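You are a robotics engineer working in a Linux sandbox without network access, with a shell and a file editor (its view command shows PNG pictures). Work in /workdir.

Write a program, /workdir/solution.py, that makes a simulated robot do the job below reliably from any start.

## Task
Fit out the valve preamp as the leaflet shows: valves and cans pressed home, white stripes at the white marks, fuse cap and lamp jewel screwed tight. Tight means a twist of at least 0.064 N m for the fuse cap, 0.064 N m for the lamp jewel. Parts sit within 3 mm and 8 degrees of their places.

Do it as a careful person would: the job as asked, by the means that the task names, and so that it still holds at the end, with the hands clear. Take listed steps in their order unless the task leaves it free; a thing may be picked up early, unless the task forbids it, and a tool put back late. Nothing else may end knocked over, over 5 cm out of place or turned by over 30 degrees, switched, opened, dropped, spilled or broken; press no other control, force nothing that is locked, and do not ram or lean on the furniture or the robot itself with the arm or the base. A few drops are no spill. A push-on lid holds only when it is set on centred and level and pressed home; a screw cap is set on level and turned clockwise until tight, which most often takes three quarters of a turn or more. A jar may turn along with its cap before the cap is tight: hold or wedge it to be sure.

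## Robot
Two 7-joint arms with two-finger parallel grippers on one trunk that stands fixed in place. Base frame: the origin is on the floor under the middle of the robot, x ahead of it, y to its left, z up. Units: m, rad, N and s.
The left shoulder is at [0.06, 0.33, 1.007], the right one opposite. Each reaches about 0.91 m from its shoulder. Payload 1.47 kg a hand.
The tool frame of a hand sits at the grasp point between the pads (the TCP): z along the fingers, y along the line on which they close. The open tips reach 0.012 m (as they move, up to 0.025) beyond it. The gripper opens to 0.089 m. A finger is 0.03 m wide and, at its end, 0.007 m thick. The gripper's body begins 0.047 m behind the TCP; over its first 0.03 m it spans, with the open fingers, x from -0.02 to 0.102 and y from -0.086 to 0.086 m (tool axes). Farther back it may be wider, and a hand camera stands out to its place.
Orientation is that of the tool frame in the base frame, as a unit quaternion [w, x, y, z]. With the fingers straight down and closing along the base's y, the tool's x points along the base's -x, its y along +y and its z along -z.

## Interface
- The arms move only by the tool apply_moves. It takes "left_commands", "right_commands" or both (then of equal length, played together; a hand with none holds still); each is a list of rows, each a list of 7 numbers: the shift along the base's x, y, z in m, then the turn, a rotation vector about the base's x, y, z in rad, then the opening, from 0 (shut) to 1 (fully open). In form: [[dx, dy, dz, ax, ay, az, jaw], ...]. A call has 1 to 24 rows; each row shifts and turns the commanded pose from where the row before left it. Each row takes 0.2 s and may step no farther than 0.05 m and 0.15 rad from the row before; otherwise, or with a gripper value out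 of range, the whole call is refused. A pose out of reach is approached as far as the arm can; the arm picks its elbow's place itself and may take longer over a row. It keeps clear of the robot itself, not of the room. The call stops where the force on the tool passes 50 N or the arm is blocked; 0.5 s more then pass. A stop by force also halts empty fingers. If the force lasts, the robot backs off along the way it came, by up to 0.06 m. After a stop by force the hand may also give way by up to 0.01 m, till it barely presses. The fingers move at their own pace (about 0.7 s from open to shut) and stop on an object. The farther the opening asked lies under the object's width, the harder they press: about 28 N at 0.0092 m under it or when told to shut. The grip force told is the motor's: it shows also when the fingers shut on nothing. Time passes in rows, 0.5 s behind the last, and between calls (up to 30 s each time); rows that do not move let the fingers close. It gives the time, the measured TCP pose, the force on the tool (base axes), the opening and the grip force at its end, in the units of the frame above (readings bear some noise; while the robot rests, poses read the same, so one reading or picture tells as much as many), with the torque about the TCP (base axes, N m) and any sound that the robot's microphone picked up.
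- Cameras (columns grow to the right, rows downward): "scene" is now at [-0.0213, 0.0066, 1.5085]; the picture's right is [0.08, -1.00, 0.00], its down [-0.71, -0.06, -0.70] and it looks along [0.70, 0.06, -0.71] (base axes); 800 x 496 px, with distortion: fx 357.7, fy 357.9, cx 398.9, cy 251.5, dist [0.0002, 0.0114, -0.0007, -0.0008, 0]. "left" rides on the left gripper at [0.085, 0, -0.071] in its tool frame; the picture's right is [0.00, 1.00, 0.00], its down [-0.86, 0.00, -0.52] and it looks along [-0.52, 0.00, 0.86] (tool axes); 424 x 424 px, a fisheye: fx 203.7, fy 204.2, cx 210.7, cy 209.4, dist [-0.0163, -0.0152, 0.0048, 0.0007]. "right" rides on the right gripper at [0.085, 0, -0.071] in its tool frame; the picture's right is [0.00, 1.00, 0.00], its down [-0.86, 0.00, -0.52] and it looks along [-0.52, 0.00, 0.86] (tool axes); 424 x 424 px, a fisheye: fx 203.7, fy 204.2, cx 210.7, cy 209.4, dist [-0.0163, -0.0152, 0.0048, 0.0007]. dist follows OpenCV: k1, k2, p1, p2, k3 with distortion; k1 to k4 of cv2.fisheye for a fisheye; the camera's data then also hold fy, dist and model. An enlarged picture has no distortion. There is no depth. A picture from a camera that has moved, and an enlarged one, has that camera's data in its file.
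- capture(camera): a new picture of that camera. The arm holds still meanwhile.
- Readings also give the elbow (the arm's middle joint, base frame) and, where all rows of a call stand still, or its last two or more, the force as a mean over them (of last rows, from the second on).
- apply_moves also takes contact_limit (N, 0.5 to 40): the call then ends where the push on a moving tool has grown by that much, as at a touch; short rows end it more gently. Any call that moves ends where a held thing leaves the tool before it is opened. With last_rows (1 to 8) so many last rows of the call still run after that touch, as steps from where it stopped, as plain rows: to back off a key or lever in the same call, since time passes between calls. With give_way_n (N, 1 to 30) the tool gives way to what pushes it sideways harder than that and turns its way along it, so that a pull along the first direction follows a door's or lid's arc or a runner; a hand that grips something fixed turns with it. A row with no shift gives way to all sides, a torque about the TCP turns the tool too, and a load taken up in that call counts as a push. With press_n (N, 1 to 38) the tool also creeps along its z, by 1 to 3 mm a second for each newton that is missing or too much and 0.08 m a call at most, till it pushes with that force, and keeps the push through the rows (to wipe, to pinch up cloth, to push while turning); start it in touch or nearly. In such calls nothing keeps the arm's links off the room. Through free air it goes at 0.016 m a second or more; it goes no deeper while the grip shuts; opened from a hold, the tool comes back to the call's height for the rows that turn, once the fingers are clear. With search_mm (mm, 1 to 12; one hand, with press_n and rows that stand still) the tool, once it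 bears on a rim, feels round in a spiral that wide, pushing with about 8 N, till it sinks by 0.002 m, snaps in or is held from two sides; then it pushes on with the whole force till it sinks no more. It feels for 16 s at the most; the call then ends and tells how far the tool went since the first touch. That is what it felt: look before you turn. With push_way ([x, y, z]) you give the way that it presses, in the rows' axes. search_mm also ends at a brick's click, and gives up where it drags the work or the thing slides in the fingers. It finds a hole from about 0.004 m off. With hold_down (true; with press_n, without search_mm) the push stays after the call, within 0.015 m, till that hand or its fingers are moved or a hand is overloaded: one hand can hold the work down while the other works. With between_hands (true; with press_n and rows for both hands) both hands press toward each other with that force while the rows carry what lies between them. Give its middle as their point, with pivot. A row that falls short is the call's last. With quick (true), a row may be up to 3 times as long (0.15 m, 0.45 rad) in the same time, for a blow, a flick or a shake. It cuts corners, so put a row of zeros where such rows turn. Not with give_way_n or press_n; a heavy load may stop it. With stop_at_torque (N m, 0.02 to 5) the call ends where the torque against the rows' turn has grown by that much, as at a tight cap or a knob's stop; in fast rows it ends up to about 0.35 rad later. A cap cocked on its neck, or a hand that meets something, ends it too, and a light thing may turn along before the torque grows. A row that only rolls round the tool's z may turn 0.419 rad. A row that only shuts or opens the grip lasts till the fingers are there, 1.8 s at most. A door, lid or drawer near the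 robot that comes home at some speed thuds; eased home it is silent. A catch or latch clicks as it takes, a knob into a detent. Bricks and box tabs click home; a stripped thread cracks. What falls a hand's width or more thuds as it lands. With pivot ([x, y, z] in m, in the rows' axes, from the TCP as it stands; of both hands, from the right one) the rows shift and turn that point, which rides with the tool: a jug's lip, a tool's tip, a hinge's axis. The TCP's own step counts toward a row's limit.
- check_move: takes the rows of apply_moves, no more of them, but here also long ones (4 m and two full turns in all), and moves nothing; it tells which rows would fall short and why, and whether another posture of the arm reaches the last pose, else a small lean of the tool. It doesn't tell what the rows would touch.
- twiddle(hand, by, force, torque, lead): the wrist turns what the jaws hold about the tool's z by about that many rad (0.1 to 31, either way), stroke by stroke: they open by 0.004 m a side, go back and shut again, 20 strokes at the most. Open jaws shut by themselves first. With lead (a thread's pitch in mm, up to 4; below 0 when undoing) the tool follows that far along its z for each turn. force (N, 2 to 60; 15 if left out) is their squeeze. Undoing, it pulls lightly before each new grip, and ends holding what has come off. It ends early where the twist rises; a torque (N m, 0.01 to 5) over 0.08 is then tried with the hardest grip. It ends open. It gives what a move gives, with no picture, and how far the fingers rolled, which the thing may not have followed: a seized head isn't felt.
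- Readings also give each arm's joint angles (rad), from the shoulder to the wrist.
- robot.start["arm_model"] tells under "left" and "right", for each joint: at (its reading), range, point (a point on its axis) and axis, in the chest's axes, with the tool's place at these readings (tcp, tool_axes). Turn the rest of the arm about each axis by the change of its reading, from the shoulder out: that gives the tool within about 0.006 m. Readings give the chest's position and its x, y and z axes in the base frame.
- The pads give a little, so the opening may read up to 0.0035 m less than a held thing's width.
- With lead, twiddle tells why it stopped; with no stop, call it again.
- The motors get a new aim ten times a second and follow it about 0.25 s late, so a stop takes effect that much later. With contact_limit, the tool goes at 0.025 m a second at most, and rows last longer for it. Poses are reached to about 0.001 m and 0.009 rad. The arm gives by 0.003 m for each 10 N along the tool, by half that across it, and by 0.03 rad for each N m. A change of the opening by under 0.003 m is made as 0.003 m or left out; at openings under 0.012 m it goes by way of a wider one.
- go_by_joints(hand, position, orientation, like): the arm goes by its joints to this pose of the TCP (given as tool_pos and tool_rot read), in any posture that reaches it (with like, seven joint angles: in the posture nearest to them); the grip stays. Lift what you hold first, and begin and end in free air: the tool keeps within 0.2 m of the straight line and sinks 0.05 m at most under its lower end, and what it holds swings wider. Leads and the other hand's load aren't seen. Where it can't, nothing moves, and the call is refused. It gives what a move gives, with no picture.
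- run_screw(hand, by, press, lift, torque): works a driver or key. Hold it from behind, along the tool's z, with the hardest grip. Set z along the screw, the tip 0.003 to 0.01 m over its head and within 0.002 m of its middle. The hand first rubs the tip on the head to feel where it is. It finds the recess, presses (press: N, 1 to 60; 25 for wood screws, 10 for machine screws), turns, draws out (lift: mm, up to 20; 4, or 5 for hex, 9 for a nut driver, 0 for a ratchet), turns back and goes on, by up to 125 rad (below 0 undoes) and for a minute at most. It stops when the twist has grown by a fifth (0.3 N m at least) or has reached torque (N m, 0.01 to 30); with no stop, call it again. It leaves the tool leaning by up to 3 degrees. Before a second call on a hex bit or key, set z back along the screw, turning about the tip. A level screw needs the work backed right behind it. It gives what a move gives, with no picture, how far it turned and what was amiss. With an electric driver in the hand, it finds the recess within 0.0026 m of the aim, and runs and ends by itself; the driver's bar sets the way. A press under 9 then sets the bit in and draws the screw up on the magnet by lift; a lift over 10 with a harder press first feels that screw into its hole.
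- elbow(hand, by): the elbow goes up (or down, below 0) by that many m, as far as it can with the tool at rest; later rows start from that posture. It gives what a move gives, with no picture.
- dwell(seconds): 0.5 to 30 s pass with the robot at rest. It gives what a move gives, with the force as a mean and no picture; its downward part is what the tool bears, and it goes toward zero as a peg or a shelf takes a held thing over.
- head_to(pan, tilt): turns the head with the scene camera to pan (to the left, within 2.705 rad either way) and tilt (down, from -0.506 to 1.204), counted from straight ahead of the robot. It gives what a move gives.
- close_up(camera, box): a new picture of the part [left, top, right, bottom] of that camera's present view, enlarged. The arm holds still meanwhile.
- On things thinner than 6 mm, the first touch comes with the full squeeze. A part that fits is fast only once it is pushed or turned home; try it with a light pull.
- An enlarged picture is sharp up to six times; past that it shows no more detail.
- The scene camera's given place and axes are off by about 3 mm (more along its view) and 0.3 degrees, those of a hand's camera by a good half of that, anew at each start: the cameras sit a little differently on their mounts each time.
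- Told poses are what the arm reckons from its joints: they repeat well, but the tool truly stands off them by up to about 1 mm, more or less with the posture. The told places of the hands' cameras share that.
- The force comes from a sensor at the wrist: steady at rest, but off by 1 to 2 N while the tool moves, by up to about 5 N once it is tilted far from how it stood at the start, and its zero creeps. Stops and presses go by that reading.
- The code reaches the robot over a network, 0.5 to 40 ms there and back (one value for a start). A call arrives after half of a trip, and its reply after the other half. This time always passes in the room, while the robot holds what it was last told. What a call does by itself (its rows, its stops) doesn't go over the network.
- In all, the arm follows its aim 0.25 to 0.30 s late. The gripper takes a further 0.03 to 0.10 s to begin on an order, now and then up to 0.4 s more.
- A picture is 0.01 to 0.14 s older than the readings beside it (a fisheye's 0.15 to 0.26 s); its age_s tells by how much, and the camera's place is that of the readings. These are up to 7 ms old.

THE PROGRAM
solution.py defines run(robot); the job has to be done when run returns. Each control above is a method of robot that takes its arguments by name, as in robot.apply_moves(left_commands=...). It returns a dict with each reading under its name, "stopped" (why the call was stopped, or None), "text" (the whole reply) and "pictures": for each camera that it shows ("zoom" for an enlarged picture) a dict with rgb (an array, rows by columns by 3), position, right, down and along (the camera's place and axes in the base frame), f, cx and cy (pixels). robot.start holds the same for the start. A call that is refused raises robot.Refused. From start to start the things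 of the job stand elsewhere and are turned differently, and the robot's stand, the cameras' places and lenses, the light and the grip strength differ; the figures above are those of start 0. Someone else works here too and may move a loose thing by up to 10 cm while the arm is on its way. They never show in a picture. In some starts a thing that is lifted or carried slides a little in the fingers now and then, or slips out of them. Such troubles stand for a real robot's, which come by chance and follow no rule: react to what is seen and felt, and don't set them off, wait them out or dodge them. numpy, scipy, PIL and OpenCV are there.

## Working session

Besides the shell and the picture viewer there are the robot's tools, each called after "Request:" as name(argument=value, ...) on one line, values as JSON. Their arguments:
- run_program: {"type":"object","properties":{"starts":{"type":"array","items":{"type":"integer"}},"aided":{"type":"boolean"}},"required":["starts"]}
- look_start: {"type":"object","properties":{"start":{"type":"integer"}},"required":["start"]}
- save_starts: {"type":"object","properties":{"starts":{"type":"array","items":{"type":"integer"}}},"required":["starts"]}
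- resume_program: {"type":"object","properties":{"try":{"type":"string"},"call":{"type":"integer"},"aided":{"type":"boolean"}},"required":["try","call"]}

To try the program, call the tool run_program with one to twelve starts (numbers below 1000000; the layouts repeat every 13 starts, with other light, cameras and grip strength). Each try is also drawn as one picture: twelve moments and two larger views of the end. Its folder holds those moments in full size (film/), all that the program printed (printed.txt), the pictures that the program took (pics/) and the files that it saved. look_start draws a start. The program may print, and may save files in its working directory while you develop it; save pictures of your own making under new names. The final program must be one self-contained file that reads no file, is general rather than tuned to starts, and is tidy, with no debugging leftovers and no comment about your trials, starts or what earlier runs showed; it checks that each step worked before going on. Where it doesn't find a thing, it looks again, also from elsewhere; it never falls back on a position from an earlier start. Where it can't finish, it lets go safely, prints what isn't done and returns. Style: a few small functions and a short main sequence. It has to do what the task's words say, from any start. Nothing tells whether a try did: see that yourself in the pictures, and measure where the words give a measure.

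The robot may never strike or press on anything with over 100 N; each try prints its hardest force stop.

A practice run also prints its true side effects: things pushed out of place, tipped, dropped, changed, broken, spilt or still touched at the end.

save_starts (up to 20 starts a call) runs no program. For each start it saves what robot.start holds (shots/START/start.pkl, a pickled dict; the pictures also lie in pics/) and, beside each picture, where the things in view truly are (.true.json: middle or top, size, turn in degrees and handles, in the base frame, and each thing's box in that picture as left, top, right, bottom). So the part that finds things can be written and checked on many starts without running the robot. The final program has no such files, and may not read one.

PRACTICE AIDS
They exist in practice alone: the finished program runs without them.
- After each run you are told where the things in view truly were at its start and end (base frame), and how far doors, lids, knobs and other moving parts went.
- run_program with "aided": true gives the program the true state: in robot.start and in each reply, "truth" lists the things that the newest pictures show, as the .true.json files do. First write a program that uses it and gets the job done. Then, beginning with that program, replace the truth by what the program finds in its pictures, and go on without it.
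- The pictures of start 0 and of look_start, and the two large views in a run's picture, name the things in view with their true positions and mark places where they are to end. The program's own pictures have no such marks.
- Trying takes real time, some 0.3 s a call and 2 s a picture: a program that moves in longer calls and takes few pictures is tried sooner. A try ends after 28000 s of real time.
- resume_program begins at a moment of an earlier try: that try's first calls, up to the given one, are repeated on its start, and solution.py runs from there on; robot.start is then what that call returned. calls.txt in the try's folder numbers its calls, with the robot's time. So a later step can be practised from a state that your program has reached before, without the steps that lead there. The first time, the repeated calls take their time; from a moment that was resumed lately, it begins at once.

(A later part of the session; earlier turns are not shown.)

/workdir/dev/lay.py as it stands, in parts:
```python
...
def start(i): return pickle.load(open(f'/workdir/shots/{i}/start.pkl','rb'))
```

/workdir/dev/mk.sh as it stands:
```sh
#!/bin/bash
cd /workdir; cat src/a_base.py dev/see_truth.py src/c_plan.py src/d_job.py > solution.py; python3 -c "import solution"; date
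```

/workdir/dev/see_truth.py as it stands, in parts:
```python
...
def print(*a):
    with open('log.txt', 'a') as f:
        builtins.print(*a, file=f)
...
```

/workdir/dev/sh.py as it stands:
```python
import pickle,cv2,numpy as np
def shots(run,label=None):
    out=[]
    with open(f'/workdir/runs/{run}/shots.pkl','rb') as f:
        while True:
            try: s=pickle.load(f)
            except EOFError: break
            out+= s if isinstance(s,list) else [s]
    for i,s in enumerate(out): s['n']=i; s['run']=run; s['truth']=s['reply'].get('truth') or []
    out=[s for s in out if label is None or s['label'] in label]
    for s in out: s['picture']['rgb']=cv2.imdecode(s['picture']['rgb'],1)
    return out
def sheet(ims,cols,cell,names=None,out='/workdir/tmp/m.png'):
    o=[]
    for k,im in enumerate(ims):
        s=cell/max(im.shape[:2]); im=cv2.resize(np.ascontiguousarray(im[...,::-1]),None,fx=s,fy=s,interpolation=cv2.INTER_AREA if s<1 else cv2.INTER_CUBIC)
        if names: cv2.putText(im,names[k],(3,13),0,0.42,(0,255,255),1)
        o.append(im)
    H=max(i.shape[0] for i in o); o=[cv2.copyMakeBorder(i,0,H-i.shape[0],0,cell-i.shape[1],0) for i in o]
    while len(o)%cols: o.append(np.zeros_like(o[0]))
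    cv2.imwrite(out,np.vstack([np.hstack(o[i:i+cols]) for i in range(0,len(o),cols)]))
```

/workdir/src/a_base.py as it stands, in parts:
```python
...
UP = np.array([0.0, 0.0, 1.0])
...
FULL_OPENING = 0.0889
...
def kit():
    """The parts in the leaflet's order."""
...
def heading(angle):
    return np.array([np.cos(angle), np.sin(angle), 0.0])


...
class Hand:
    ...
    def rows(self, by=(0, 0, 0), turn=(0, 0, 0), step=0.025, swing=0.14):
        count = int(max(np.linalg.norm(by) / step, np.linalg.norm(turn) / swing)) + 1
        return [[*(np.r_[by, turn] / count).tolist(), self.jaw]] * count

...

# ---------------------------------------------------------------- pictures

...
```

View /workdir/tmp/m.png

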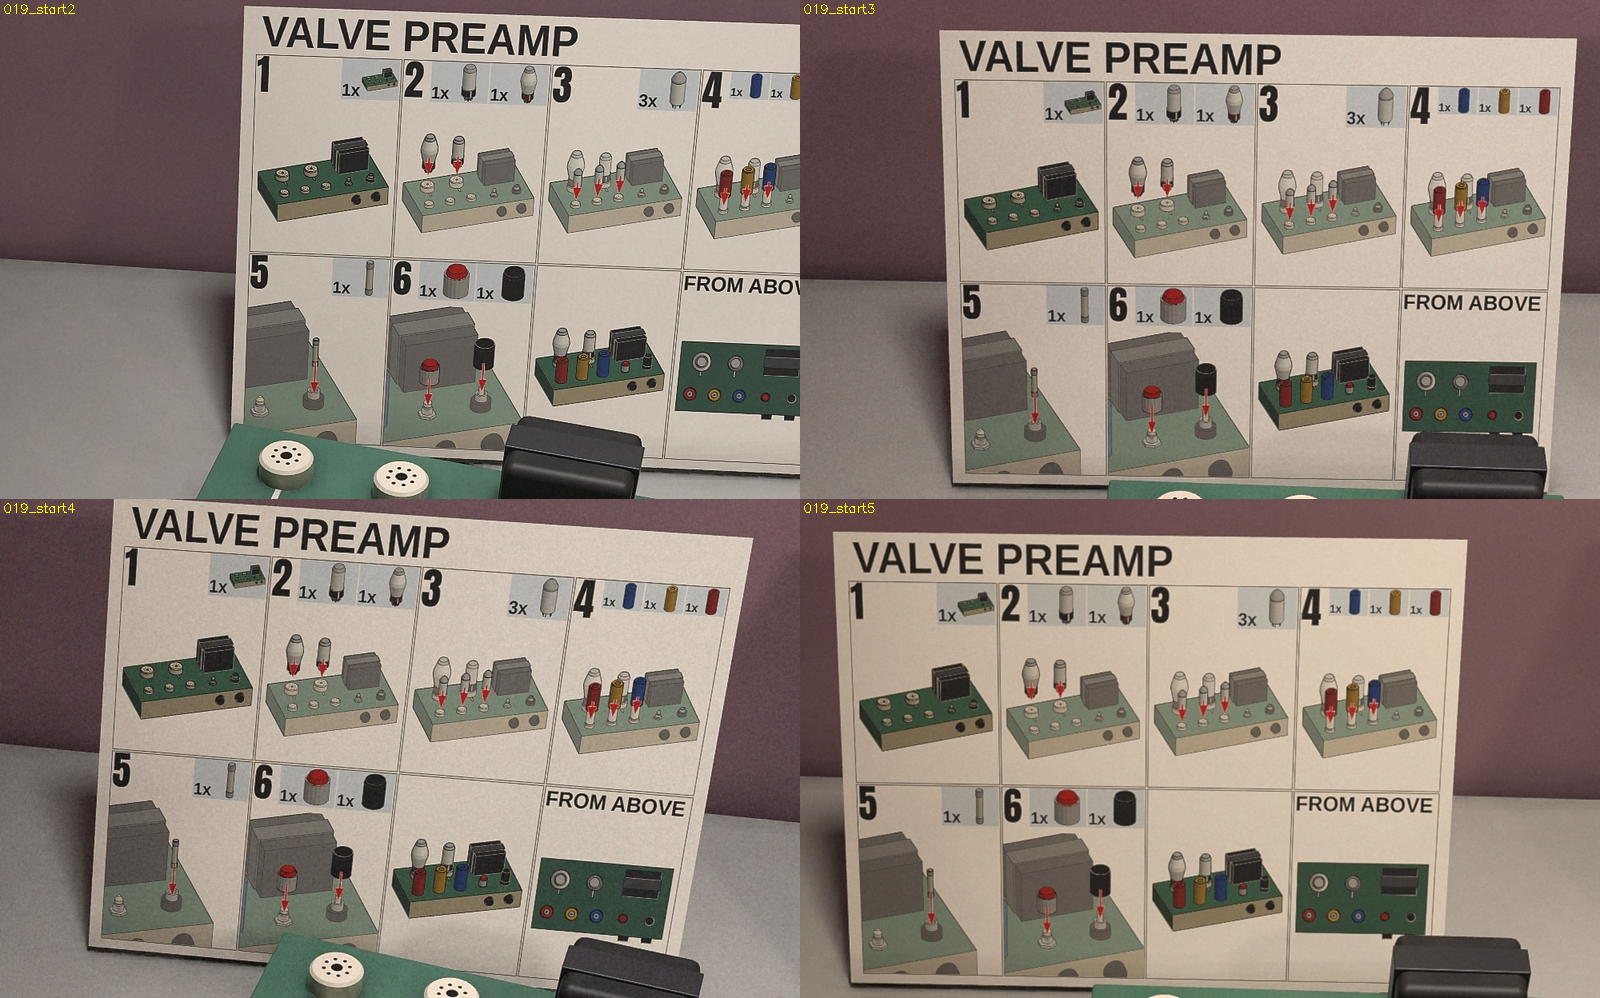

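```bash
cd /workdir; cat > dev/view.py <<'E'
import sys; sys.path.insert(0,'/workdir/dev')
from sh import *
run,labels,cols,cell=sys.argv[1],sys.argv[2].split(','),int(sys.argv[3]),int(sys.argv[4])
ims=[];n=[]
for r in run.split(','):
  for s in shots(r,labels):
    if len(sys.argv)>5 and not any(k in (s.get('part') or '') for k in sys.argv[5].split(',')): continue
    ims.append(s['picture']['rgb']); n.append(f"{r[-2:]} {s['n']} {s['label']} {s.get('part')}")
sheet(ims,cols,cell,n)
E
python3 dev/view.py 019_start5 part 5 320
```

```text
(no output)
```

View /workdir/tmp/m.png

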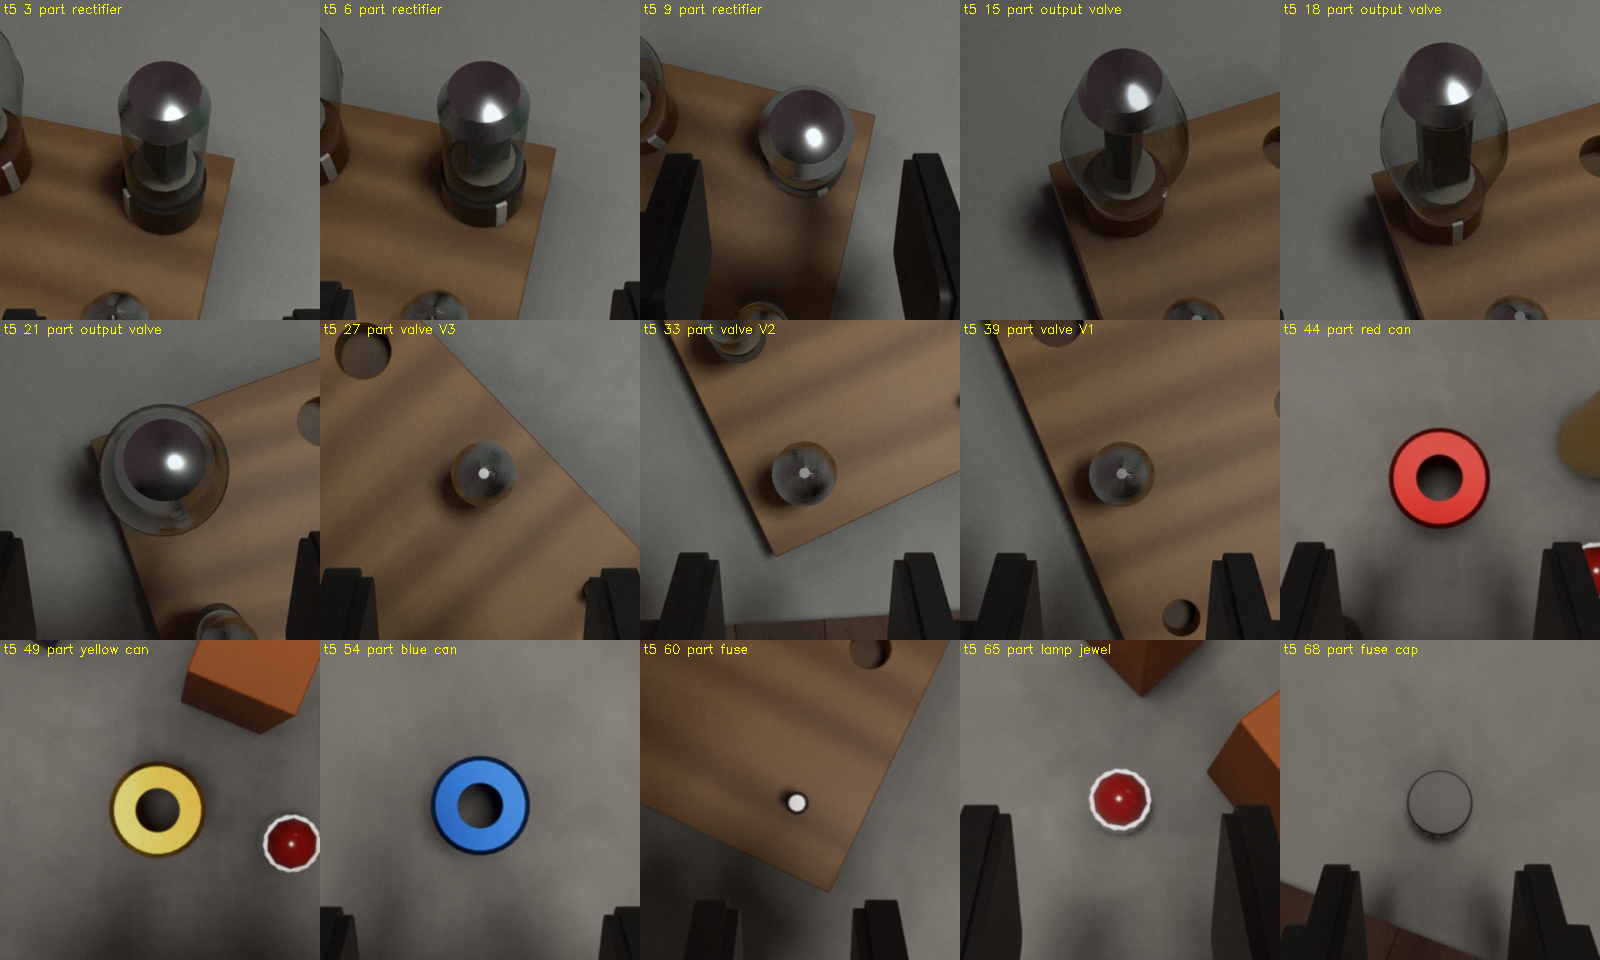

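```bash
cd /workdir; python3 dev/view.py 019_start5 seat,held 6 266
```

```text
(no output)
```

View /workdir/tmp/m.png

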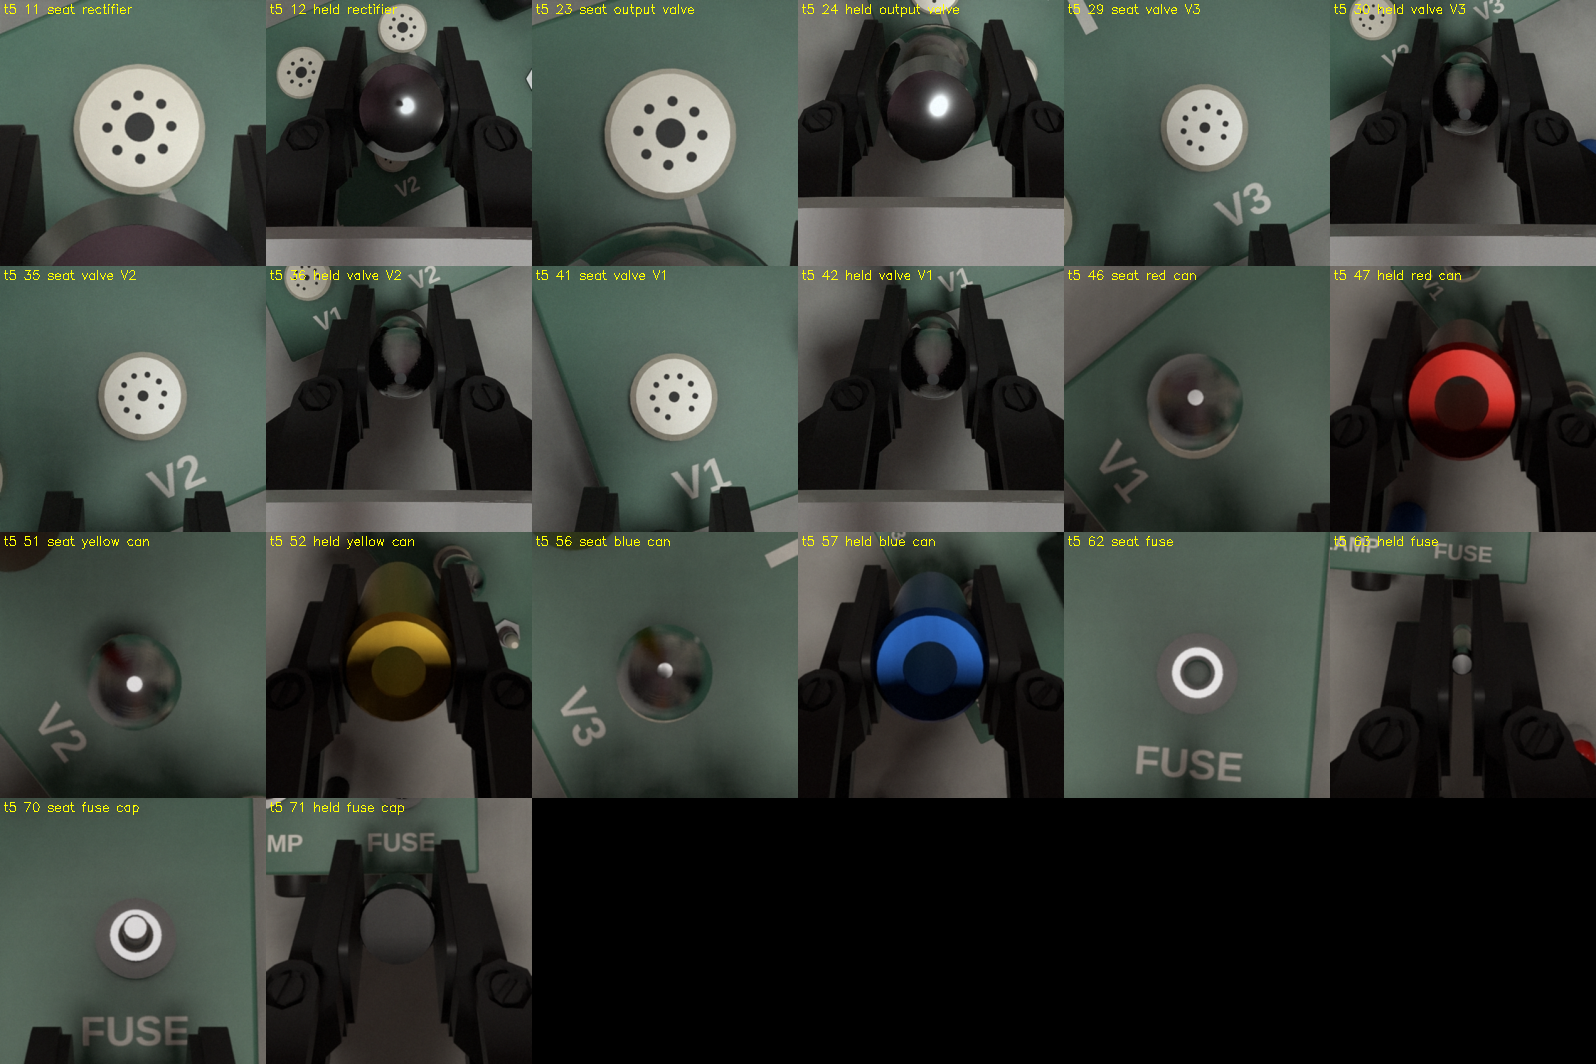

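```bash
cd /workdir; python3 dev/view.py 019_start4 amp,holder,stripe 6 266 rect,output,V3,red,fuse,jewel
```

```text
(no output)
```

View /workdir/tmp/m.png

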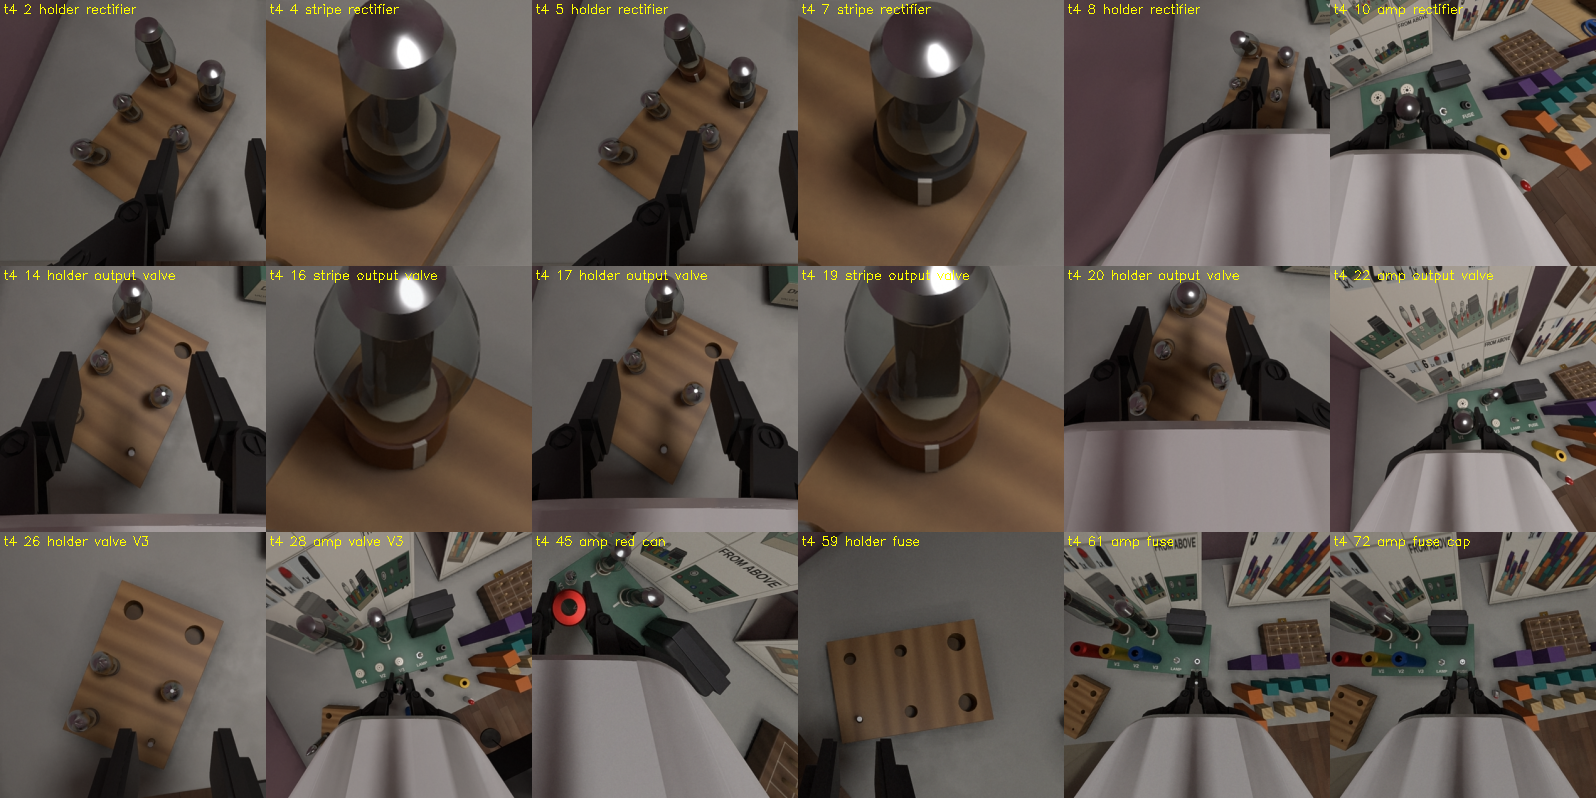

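```bash
cd /workdir; cat dev/lay.py; cat > tmp/v1.py <<'E'
import sys; sys.path.insert(0,'dev')
from sh import *
from lay import *
ims=[];n=[]
for i in (0,3,7):
    st=start(i)
    for side in ('left','right'):
        im=st['pictures'][side]['rgb']; ims.append(im); n.append(f'{i} {side}')
    print(st['chest position'], st['left_tool_pos'], st['left_width'],st['right_width'])
sheet(ims,3,530,n)
E
python3 tmp/v1.py
```

```text
import json,pickle,numpy as np
def layout(i):
    seen={}
    for c in ('scene','left','right'):
        for t in json.load(open(f'/workdir/shots/{i}/pics/000_{c}.true.json'))['things']:
            seen[(t['name'],tuple(t.get('centre')))]=t
    return list(seen.values())
def start(i): return pickle.load(open(f'/workdir/shots/{i}/start.pkl','rb'))
[0.0, 0.0, 1.0072] [0.3836, 0.2583, 1.0871] 0.0889 0.0889
[0.0001, 0.0001, 1.0069] [0.384, 0.2599, 1.1121] 0.0888 0.0888
[-0.0, 0.0002, 1.0071] [0.3728, 0.2746, 1.0863] 0.0889 0.0889
```

View /workdir/tmp/m.png

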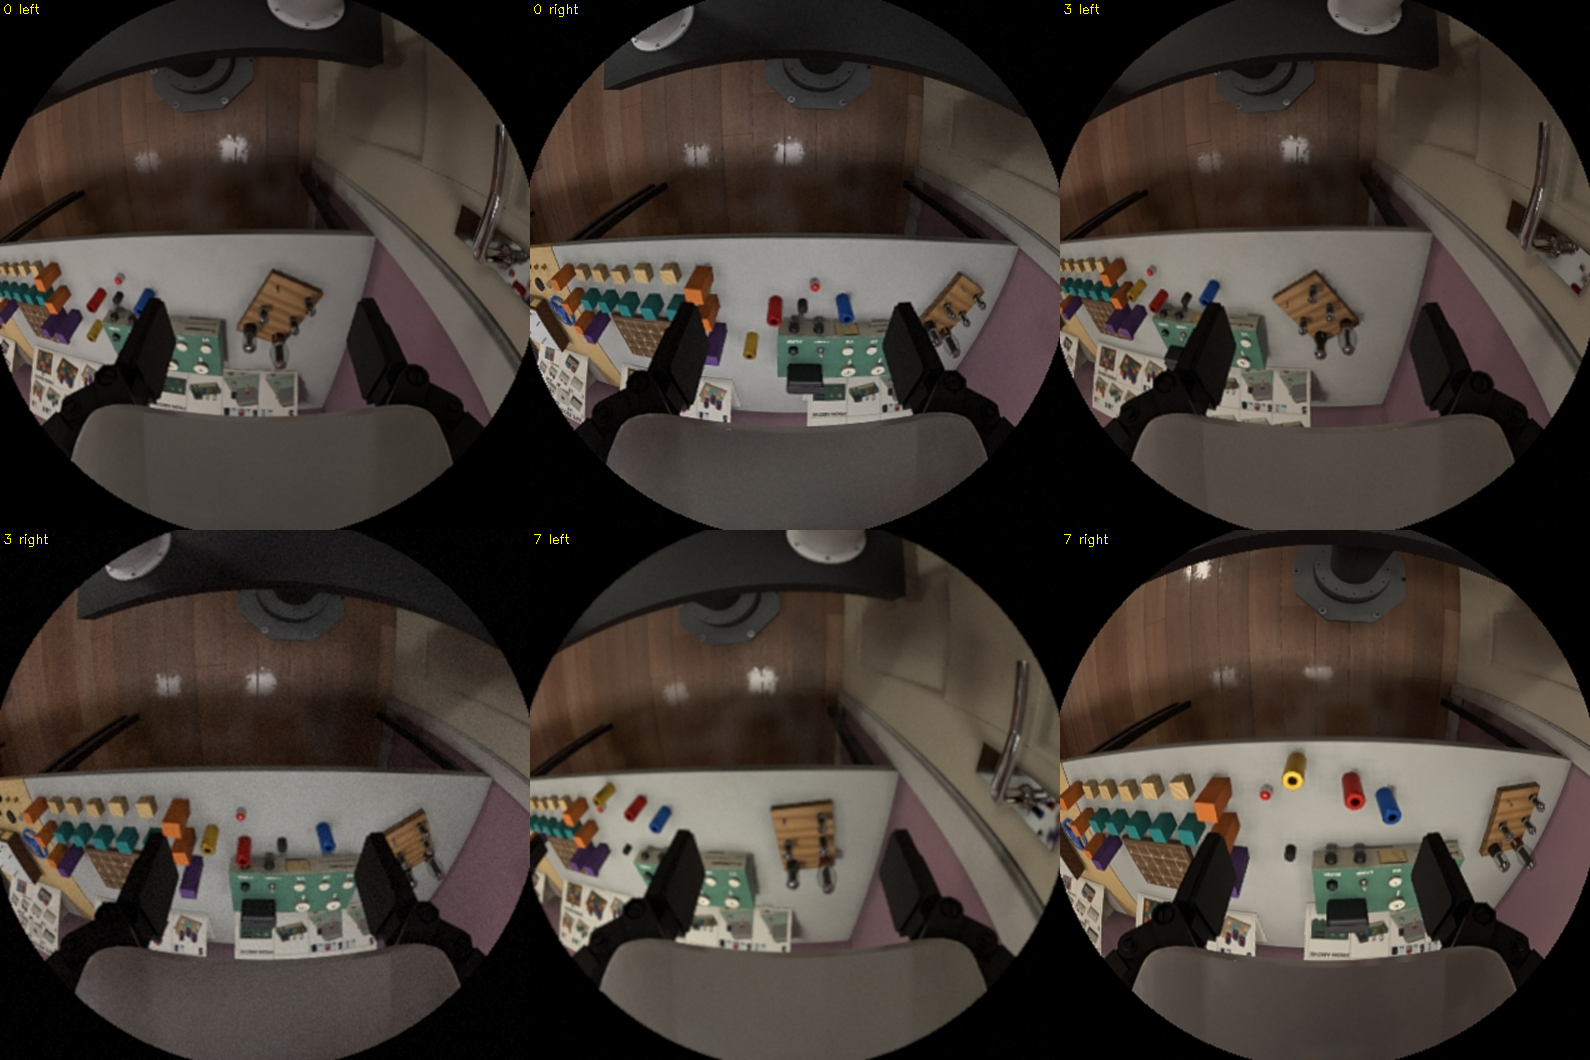

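```bash
cd /workdir; cat > tmp/v1.py <<'E'
import sys; sys.path.insert(0,'dev'); sys.path.insert(0,'src')
from sh import *
from lay import *
from a_base import *
np.set_printoptions(precision=4,suppress=True)
def proj(picture, points):
    rays = np.asarray(points) - picture['position']
    x, y, z = (rays @ np.asarray(picture[axis]) for axis in ('right', 'down', 'along'))
    side = np.hypot(x, y) + 1e-9
    a=np.arctan2(side, z); a=a*np.polyval([*picture['dist'][::-1],1],a*a)
    z=side/a
    return np.stack([picture['cx'] + picture['f'] * x / z, picture['cy'] + picture['fy'] * y / z], axis=-1)
ims=[]
for i in range(13):
    st=start(i)
    for side in ('left','right'):
        p=st['pictures'][side]; R=Rotation.from_quat(np.roll(st[side+'_tool_rot'],-1))
        if i<4: print(i,side,R.inv().apply(np.array(p['position'])-st[side+'_tool_pos']),R.inv().apply(p['along']),p['f'],p['cx'],p['cy'])
        if i in(0,3,7) and side=='left':
            K=7; im=cv2.resize(np.clip(p['rgb']*2.,0,255).astype(np.uint8),None,fx=K,fy=K,interpolation=cv2.INTER_CUBIC)
            for s in(-1,1):
                h=.0444
                pts=np.array([[.015,h,-.025],[.015,h,.012],[.015,h+.007,.012],[.015,h+.007,-.025],[.015,h+.007,.012],[.015,h,.012],[-.015,h,.012],[-.015,h,-.025]])*[1,s,1]
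                u=(proj(p,R.apply(pts)+st[side+'_tool_pos'])+.5)*K-.5
                cv2.polylines(im,[u.astype(np.int32)],False,(0,255,0),1)
            ims.append(np.hstack([im[225*K:335*K,65*K:160*K],im[225*K:335*K,265*K:360*K]]))
sheet(ims[:2],1,1200)
print(list(p))
E
python3 tmp/v1.py
```

```text
0 left [ 0.0857 -0.0007 -0.0704] [-0.5173 -0.0002  0.8558] 203.7 210.7 209.4
0 right [ 0.0851 -0.0007 -0.0706] [-0.5182  0.      0.8552] 203.7 210.7 209.4
1 left [ 0.0847 -0.0011 -0.0706] [-0.5176 -0.0005  0.8557] 203.7 210.7 209.4
1 right [ 0.085  -0.0002 -0.0706] [-0.5174 -0.0015  0.8558] 203.7 210.7 209.4
2 left [ 0.0844 -0.0005 -0.0705] [-0.5162  0.0003  0.8565] 203.7 210.7 209.4
2 right [ 0.0847 -0.0001 -0.071 ] [-0.5162  0.0002  0.8565] 203.7 210.7 209.4
3 left [ 0.0846 -0.0009 -0.0704] [-0.518  -0.0003  0.8554] 203.7 210.7 209.4
3 right [ 0.0845 -0.0001 -0.0707] [-0.5172  0.0001  0.8559] 203.7 210.7 209.4
['position', 'right', 'down', 'along', 'f', 'cx', 'cy', 'fy', 'dist', 'model', 'age_s', 'rgb']
```

View /workdir/tmp/m.png

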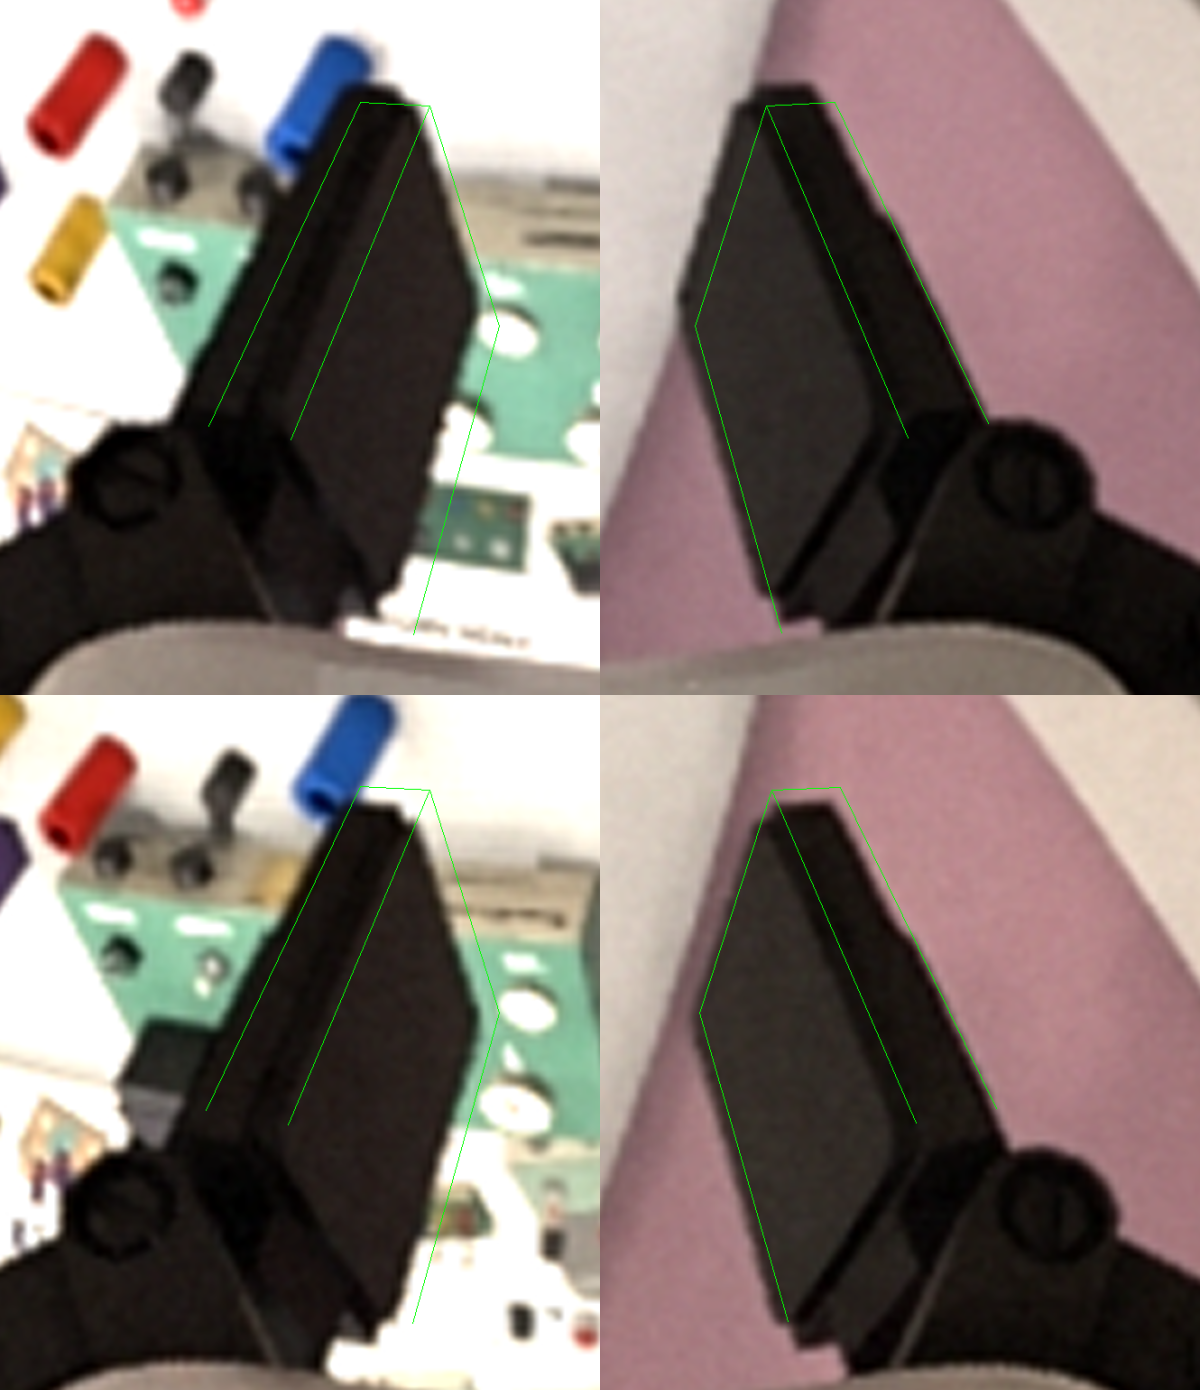

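```bash
cd /workdir; cat > tmp/v1.py <<'E'
import sys; sys.path.insert(0,'dev'); sys.path.insert(0,'src')
from sh import *
from lay import *
from a_base import *
np.set_printoptions(precision=2,suppress=True)
for r,i in (('018_start0',0),('019_start4',4),('019_start5',5)):
    S=shots(r)
    for side in ('left','right'):
        v=np.array([Rotation.from_quat(s['reply']['rot']).inv().apply(s['picture']['position']-s['reply']['pos'])*1000 for s in S if s['reply'].get('side')==side])
        st=start(i);p=st['pictures'][side]; R=Rotation.from_quat(np.roll(st[side+'_tool_rot'],-1))
        print(r,side,v.mean(0),v.std(0),1000*R.inv().apply(np.array(p['position'])-st[side+'_tool_pos']),st[side+'_tool_rot'])
for s in S[2:6]: print({k:v for k,v in s['picture'].items() if k!='rgb'})
E
python3 tmp/v1.py
```

```text
018_start0 left nan nan [ 85.7   -0.67 -70.4 ] [0.0, 0.001, 1.0, 0.0]
018_start0 right nan nan [ 85.1  -0.7 -70.6] [0.0, 0.0, 1.0, 0.0]
019_start4 left [ 85.35   0.57 -70.22] [0.17 0.26 0.21] [ 84.6  -0.8 -70.6] [0.0, 0.0, 1.0, 0.0]
019_start4 right [ 85.28   0.22 -70.63] [0.15 0.23 0.21] [ 84.76   0.04 -70.67] [0.001, 0.0, 1.0, 0.001]
019_start5 left [ 84.54  -0.56 -70.82] [0.27 0.2  0.21] [ 85.9    0.43 -70.6 ] [0.0, 0.001, 1.0, 0.0]
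019_start5 right [ 84.86  -0.31 -70.93] [0.25 0.33 0.13] [ 85.4    0.13 -70.7 ] [0.0, 0.001, 1.0, 0.0]
{'position': array([0.6 , 0.21, 0.99]), 'right': array([ 0.56, -0.83,  0.  ]), 'down': array([-0.76, -0.52, -0.4 ]), 'along': array([ 0.34,  0.23, -0.91]), 'f': 302.6, 'cx': 320.2, 'cy': 148.6, 'age_s': 0.198}
{'position': array([0.6 , 0.21, 0.99]), 'right': array([ 0.56, -0.83,  0.  ]), 'down': array([-0.76, -0.52, -0.4 ]), 'along': array([ 0.34,  0.23, -0.91]), 'f': 857.6, 'cx': 215.0, 'cy': 335.0, 'age_s': 0.218}
{'position': array([0.6 , 0.21, 0.99]), 'right': array([ 0.56, -0.83,  0.  ]), 'down': array([-0.76, -0.52, -0.4 ]), 'along': array([ 0.34,  0.23, -0.91]), 'f': 1268.5, 'cx': 216.5, 'cy': 334.0, 'age_s': 0.214}
{'position': array([0.6 , 0.21, 1.01]), 'right': array([ 0.57, -0.82,  0.  ]), 'down': array([-0.75, -0.52, -0.4 ]), 'along': array([ 0.33,  0.23, -0.92]), 'f': 342.5, 'cx': 315.5, 'cy': 132.3, 'age_s': 0.207}/workdir/tmp/v1.py:11: RuntimeWarning: Mean of empty slice.
  print(r,side,v.mean(0),v.std(0),1000*R.inv().apply(np.array(p['position'])-st[side+'_tool_pos']),st[side+'_tool_rot'])
numpy/_core/_methods.py:144: RuntimeWarning: invalid value encountered in scalar divide
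  ret = ret.dtype.type(ret / rcount)
numpy/_core/_methods.py:222: RuntimeWarning: Degrees of freedom <= 0 for slice
  ret = _var(a, axis=axis, dtype=dtype, out=out, ddof=ddof,
numpy/_core/_methods.py:180: RuntimeWarning: invalid value encountered in divide
  arrmean = um.true_divide(arrmean, div, out=arrmean,
numpy/_core/_methods.py:214: RuntimeWarning: invalid value encountered in scalar divide
  ret = ret.dtype.type(ret / rcount)
```

```bash
cd /workdir; python3 - <<'E'
s=open('src/a_base.py').read()
i=s.index('# ---------------------------------------------------------------- pictures')
open('tmp/a_base_old.py','w').write(s)
open('src/a_base.py','w').write(s[:i].rstrip()+'\n')
E
cat > src/b_see.py <<'E'


# ---------------------------------------------------------------- pictures

def project(picture, points):
    """Where points of the room lie in a picture, as columns and rows."""
    rays = np.asarray(points) - picture['position']
    x, y, z = (rays @ np.asarray(picture[axis]) for axis in ('right', 'down', 'along'))
    if picture.get('model') == 'fisheye':
        side = np.hypot(x, y) + 1e-9
        angle = np.arctan2(side, z)
        z = side / (angle * np.polyval([*picture['dist'][::-1], 1], angle ** 2))
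    return np.stack([picture['cx'] + picture['f'] * x / z,
                     picture['cy'] + picture.get('fy', picture['f']) * y / z], axis=-1)


def sample(picture, image, points):
    """The values of an image that lies over the picture, at a table of points of the room."""
    return cv2.remap(image, project(picture, points).astype(np.float32), None, cv2.INTER_LINEAR)


def edges(picture):
    """Each pixel's edge, as a vector no longer than 1 at twice the angle of its slope."""
    if 'edges' not in picture:
        light = cv2.GaussianBlur(np.sqrt(picture['rgb'] + np.float32(8)), (0, 0), 1.0)
        twice = ((cv2.Sobel(light, -1, 1, 0) + 1j * cv2.Sobel(light, -1, 0, 1)) ** 2).sum(-1)
        size = np.sqrt(abs(twice)) + 1e-6
        twice /= size * (size + 4)
        picture['edges'] = np.dstack([twice.real, twice.imag]).astype(np.float32)
    return picture['edges']


def strokes(corners, count=1):
    """A path through corners as short strokes, each given by its two ends."""
    points = np.vstack([np.linspace(a, b, count + 1)[:-1] for a, b in zip(corners, corners[1:])] + [corners[-1]])
    return np.stack([points[:-1], points[1:]], axis=1)


def circle(radius, centre, count=48):
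    return np.array([radius * heading(a) + centre for a in np.linspace(0, 2 * np.pi, count + 1)])


def match(picture, drawing, shifts=np.zeros((1, 3))):
    """How well the picture's edges run along the strokes of a drawing, for each of its shifts."""
    way = np.diff(project(picture, drawing), axis=1)[:, 0] @ [1, 1j]
    twice = -(way / (abs(way) + 1e-9)) ** 2
    seen = sample(picture, edges(picture), drawing.mean(1) + shifts[:, None])
    return (seen[..., 0] * twice.real + seen[..., 1] * twice.imag).mean(1)


def square(reach, step):
    line = np.arange(-reach, reach + step / 2, step)
    return np.array([(x, y, 0) for x in line for y in line])


def locate(picture, draw, guess, reach, third=0.0):
    """Fits draw(pose) to the picture: its x and y within reach, and its third value, by steps of third.

    Gives the pose and how well it matches.
    """
    guess = np.array(guess, float)
    pixel = np.linalg.norm(draw(guess).mean((0, 1)) - picture['position']) / picture['f']
    shifts = square(reach, max(1.5 * pixel, reach / 60))
    guess += shifts[match(picture, draw(guess), shifts).argmax()]
    steps = np.diag([pixel, pixel, third])[:3 if third else 2]
    found = minimize(lambda by: -match(picture, draw(guess + by @ steps))[0], np.zeros(len(steps)),
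                     method='Nelder-Mead',
                     options={'initial_simplex': np.eye(len(steps) + 1, len(steps)), 'xatol': 0.03, 'fatol': 1})
    return guess + found.x @ steps, -found.fun
E
cat > dev/cal.py <<'E'
import sys; sys.path.insert(0,'/workdir/dev')
exec(open('/workdir/src/a_base.py').read()+open('/workdir/src/b_see.py').read())
from sh import *
from lay import *
np.set_printoptions(precision=2,suppress=True,linewidth=200)
MOUNT=np.array([.085,0,-.0707])
def finger(q):
    h=FULL_OPENING/2
    pad=[[q[0],h,q[1]],[-q[0],h,q[1]],[-q[0],h,-.016]]
    back=[[.015,h+q[2],-.018],[.015,h+q[3],.012]]
    tip=[[.015,h+q[3],.012],[.015,h+.002,.012]]
    one=np.vstack([strokes(np.array(pad),12),strokes(np.array(back),12),strokes(np.array(tip),4)])
    return np.vstack([one,one*[1,-1,1]])
def cal(st,side,q,reach=.006):
    p=st['pictures'][side]; R=Rotation.from_quat(np.roll(st[side+'_tool_rot'],-1)); pos=np.array(st[side+'_tool_pos'])
    p['position']=pos+R.apply(MOUNT)
    F=R.apply(finger(q).reshape(-1,3)).reshape(-1,2,3)
    at,sc=locate(p,lambda a:F+a,pos,reach,.001)
    return -R.inv().apply(at-pos),sc,p,F+at
if __name__=='__main__':
    ST=[start(i) for i in range(13)]
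    def tot(q,show=False):
        r=[cal(st,side,q)[:2] for st in ST for side in('left','right')]
        e=np.array([x[0] for x in r])*1000; sc=np.array([x[1] for x in r])
        if show: print(np.c_[e,sc])
        print(np.array(q)*1000,e.mean(0),e.std(0),sc.mean(),sc.min())
        return sc.mean()
    q=np.array([.014,.011,.009,.007]); best=tot(q)
    for it in range(2):
        for k in range(4):
            for d in(.0005/(it+1),-.0005/(it+1)):
                while True:
                    q2=q.copy(); q2[k]+=d; t=tot(q2)
                    if t<=best: break
                    q,best=q2,t
    tot(q,True)
E
time python3 dev/cal.py | tail -32
```

```text
[13.   11.25  9.25  7.5 ] [0.91 0.6  0.59] [1.36 1.26 1.83] 0.7559934180967313 0.4657987950318052
[13.   11.25  8.75  7.5 ] [0.7  0.59 0.69] [1.33 1.26 1.8 ] 0.7572412291670092 0.467191306927886
[13.   11.25  8.5   7.5 ] [0.58 0.59 0.76] [1.32 1.25 1.82] 0.7561938509647201 0.46659126419786023
[13.   11.25  8.75  7.75] [0.8  0.58 0.59] [1.34 1.27 1.81] 0.7558346451165209 0.47146960532322346
[13.   11.25  8.75  7.25] [0.59 0.59 0.82] [1.32 1.25 1.81] 0.7571069143444736 0.4615907019589258
[[ 0.94  1.3  -2.52  0.75]
 [ 1.19 -0.95  0.72  0.76]
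 [-1.59  0.19  0.34  0.8 ]
 [ 0.95  2.93 -1.64  0.75]
 [ 1.7   0.58 -0.29  0.78]
 [-1.15  1.84  1.4   0.78]
 [ 1.1   0.55  0.87  0.76]
 [ 0.05 -1.41  1.99  0.76]
 [ 2.15 -0.46  2.15  0.79]
 [-1.18  1.7   3.04  0.74]
 [ 0.18 -0.06 -1.97  0.79]
 [ 0.92  0.93  3.82  0.77]
 [ 0.42  1.05  1.88  0.8 ]
 [ 2.71  0.82  1.71  0.75]
 [ 0.02  1.1   0.25  0.76]
 [ 0.27  0.32  1.48  0.77]
 [ 0.46  0.56 -0.89  0.72]
 [-1.21  2.01  4.16  0.76]
 [ 1.71  0.2  -2.81  0.76]
 [ 0.82 -2.09  2.37  0.78]
 [ 0.12 -0.56  0.63  0.8 ]
 [ 0.25  1.4  -1.18  0.74]
 [ 4.54  3.74  0.54  0.47]
 [ 1.33 -0.13  1.82  0.78]
 [ 2.23  0.5  -0.94  0.8 ]
 [-0.7  -0.71  1.09  0.78]]
[13.   11.25  8.75  7.5 ] [0.7  0.59 0.69] [1.33 1.26 1.8 ] 0.7572412291670092 0.467191306927886
real	0m6.282s
user	0m6.183s
sys	0m0.144s
```

```bash
cd /workdir; python3 - <<'E'
s=open('src/b_see.py').read()
i=s.index('def locate(')
s=s[:i]+'''def locate(picture, draw, guess, reach, thirds=(0.0,)):
    """Fits draw(pose) to the picture, with x and y within reach of the guess and the third value off by thirds.

    Gives the pose and how well it matches.
    """
    pixel = np.linalg.norm(draw(guess).mean((0, 1)) - picture['position']) / picture['f']
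    shifts = square(reach, max(1.5 * pixel, reach / 50))
    scores = np.array([match(picture, draw(guess + third * UP), shifts) for third in thirds])
    third, shift = np.unravel_index(scores.argmax(), scores.shape)
    guess = guess + thirds[third] * UP + shifts[shift]
    steps = np.diag([pixel, pixel, np.ptp(thirds) / len(thirds)])[:min(3, len(thirds) + 1)]
    found = minimize(lambda by: -match(picture, draw(guess + by @ steps))[0], np.zeros(len(steps)),
                     method='Nelder-Mead',
                     options={'initial_simplex': np.eye(len(steps) + 1, len(steps)), 'xatol': 0.03, 'fatol': 1})
    return guess + found.x @ steps, -found.fun


def outline(picture, points, count=64):
    """The strokes along which the picture shows the rim of a convex thing with these points."""
    pixels = project(picture, points)
    hull = cv2.convexHull(pixels.astype(np.float32), returnPoints=False)[:, 0]
    hull = np.r_[hull, hull[0]]
    along = np.r_[0, np.cumsum(np.linalg.norm(np.diff(pixels[hull], axis=0), axis=1))]
    even = np.linspace(0, along[-1], count + 1)
    return strokes(np.column_stack([np.interp(even, along, values) for values in points[hull].T]))
'''
s=s.replace('''    points = np.vstack([np.linspace(a, b, count + 1)[:-1] for a, b in zip(corners, corners[1:])] + [corners[-1]])
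    return np.stack([points[:-1], points[1:]], axis=1)''','''    points = np.linspace(corners[:-1], corners[1:], count + 1)
    return np.stack([points[:-1], points[1:]], axis=2).reshape(-1, 2, 3)''')
s=s.replace('''    return np.array([radius * heading(a) + centre for a in np.linspace(0, 2 * np.pi, count + 1)])''','''    angles = np.linspace(0, 2 * np.pi, count + 1)
    return np.column_stack([np.cos(angles), np.sin(angles), 0 * angles]) * radius + centre''')
open('src/b_see.py','w').write(s)
s=open('dev/cal.py').read()
s=s.replace('reach,.001)','reach,np.linspace(-.006,.006,7))')
open('dev/cal.py','w').write(s)
E
cat > dev/ds.py <<'E'
import sys; sys.path.insert(0,'/workdir/dev')
from cal import *
Q=np.array([.013,.01125,.00875,.0075])
RUNS={'019_start2':2,'019_start3':3,'019_start4':4,'019_start5':5}
def data(labels,runs=RUNS):
    out=[]
    for r,i in runs.items():
        st=start(i); m={side:MOUNT+cal(st,side,Q)[0] for side in('left','right')}
        for s in shots(r,labels):
            side=s['reply'].get('side')
            if side:
                s['R']=Rotation.from_quat(s['reply']['rot']); s['pos']=s['reply']['pos']; s['side']=side
                s['picture']['position']=s['pos']+s['R'].apply(m[side])
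            out.append(s)
    return out
PARTS={p.name:p for p in kit()}
TN={'rectifier':'rectifier valve','valve V1':'small valve','valve V2':'small valve','valve V3':'small valve','red can':'shield can','blue can':'shield can','yellow can':'shield can'}
def true_foot(s,name=None):
    name=name or s['part']; T=[t for t in s['truth'] if t['name']==TN.get(name,name)]
    if not T: return None,None
    p=s['picture']; c=np.array(p['rgb'].shape[1::-1])/2
    t=min(T,key=lambda t:np.linalg.norm(project(p,t['centre'])-c))
    return np.array([*t['centre'][:2],t['foot_top_z'][0]]),t
def draw(p,D,K=2,col=(0,255,0),gain=1.6,im=None):
    if im is None: im=cv2.resize(np.clip(p['rgb']*gain,0,255).astype(np.uint8),None,fx=K,fy=K,interpolation=cv2.INTER_CUBIC)
    for a,b in (project(p,D)+.5)*K-.5:
        cv2.line(im,tuple((a*16).astype(int)),tuple(((a+(b-a)*.5)*16).astype(int)),col,1,cv2.LINE_AA,4)
    return im
E
cat > tmp/v1.py <<'E'
import sys; sys.path.insert(0,'dev')
from ds import *
ST=[start(i) for i in range(13)]
r=[cal(st,side,Q)[:2] for st in ST for side in('left','right')]
e=np.array([x[0] for x in r])*1000; print(e.mean(0),e.std(0),min(x[1] for x in r))
PROF={'rectifier':[(16,14),(16,34),(15.5,70),(11.5,80)],'output valve':[(16,14),(16,34),(22,60),(15,92),(11.5,100)],'valve V3':[(10.5,7),(10.5,45),(1.5,58)]}
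S=data(['part','done'],{'019_start5':5})
ims=[]
for s in S:
    if s['n'] in (6,18,9,21,31,27):
        f,t=true_foot(s); p=s['picture']
        D=np.vstack([strokes(circle(r/1000,f+z/1000*UP)) for r,z in PROF[s['part']]])
        ims.append(draw(p,D))
sheet(ims,3,560)
E
python3 tmp/v1.py
```

```text
[0.47 0.45 0.92] [1.15 1.09 2.11] 0.7215656863552935
```

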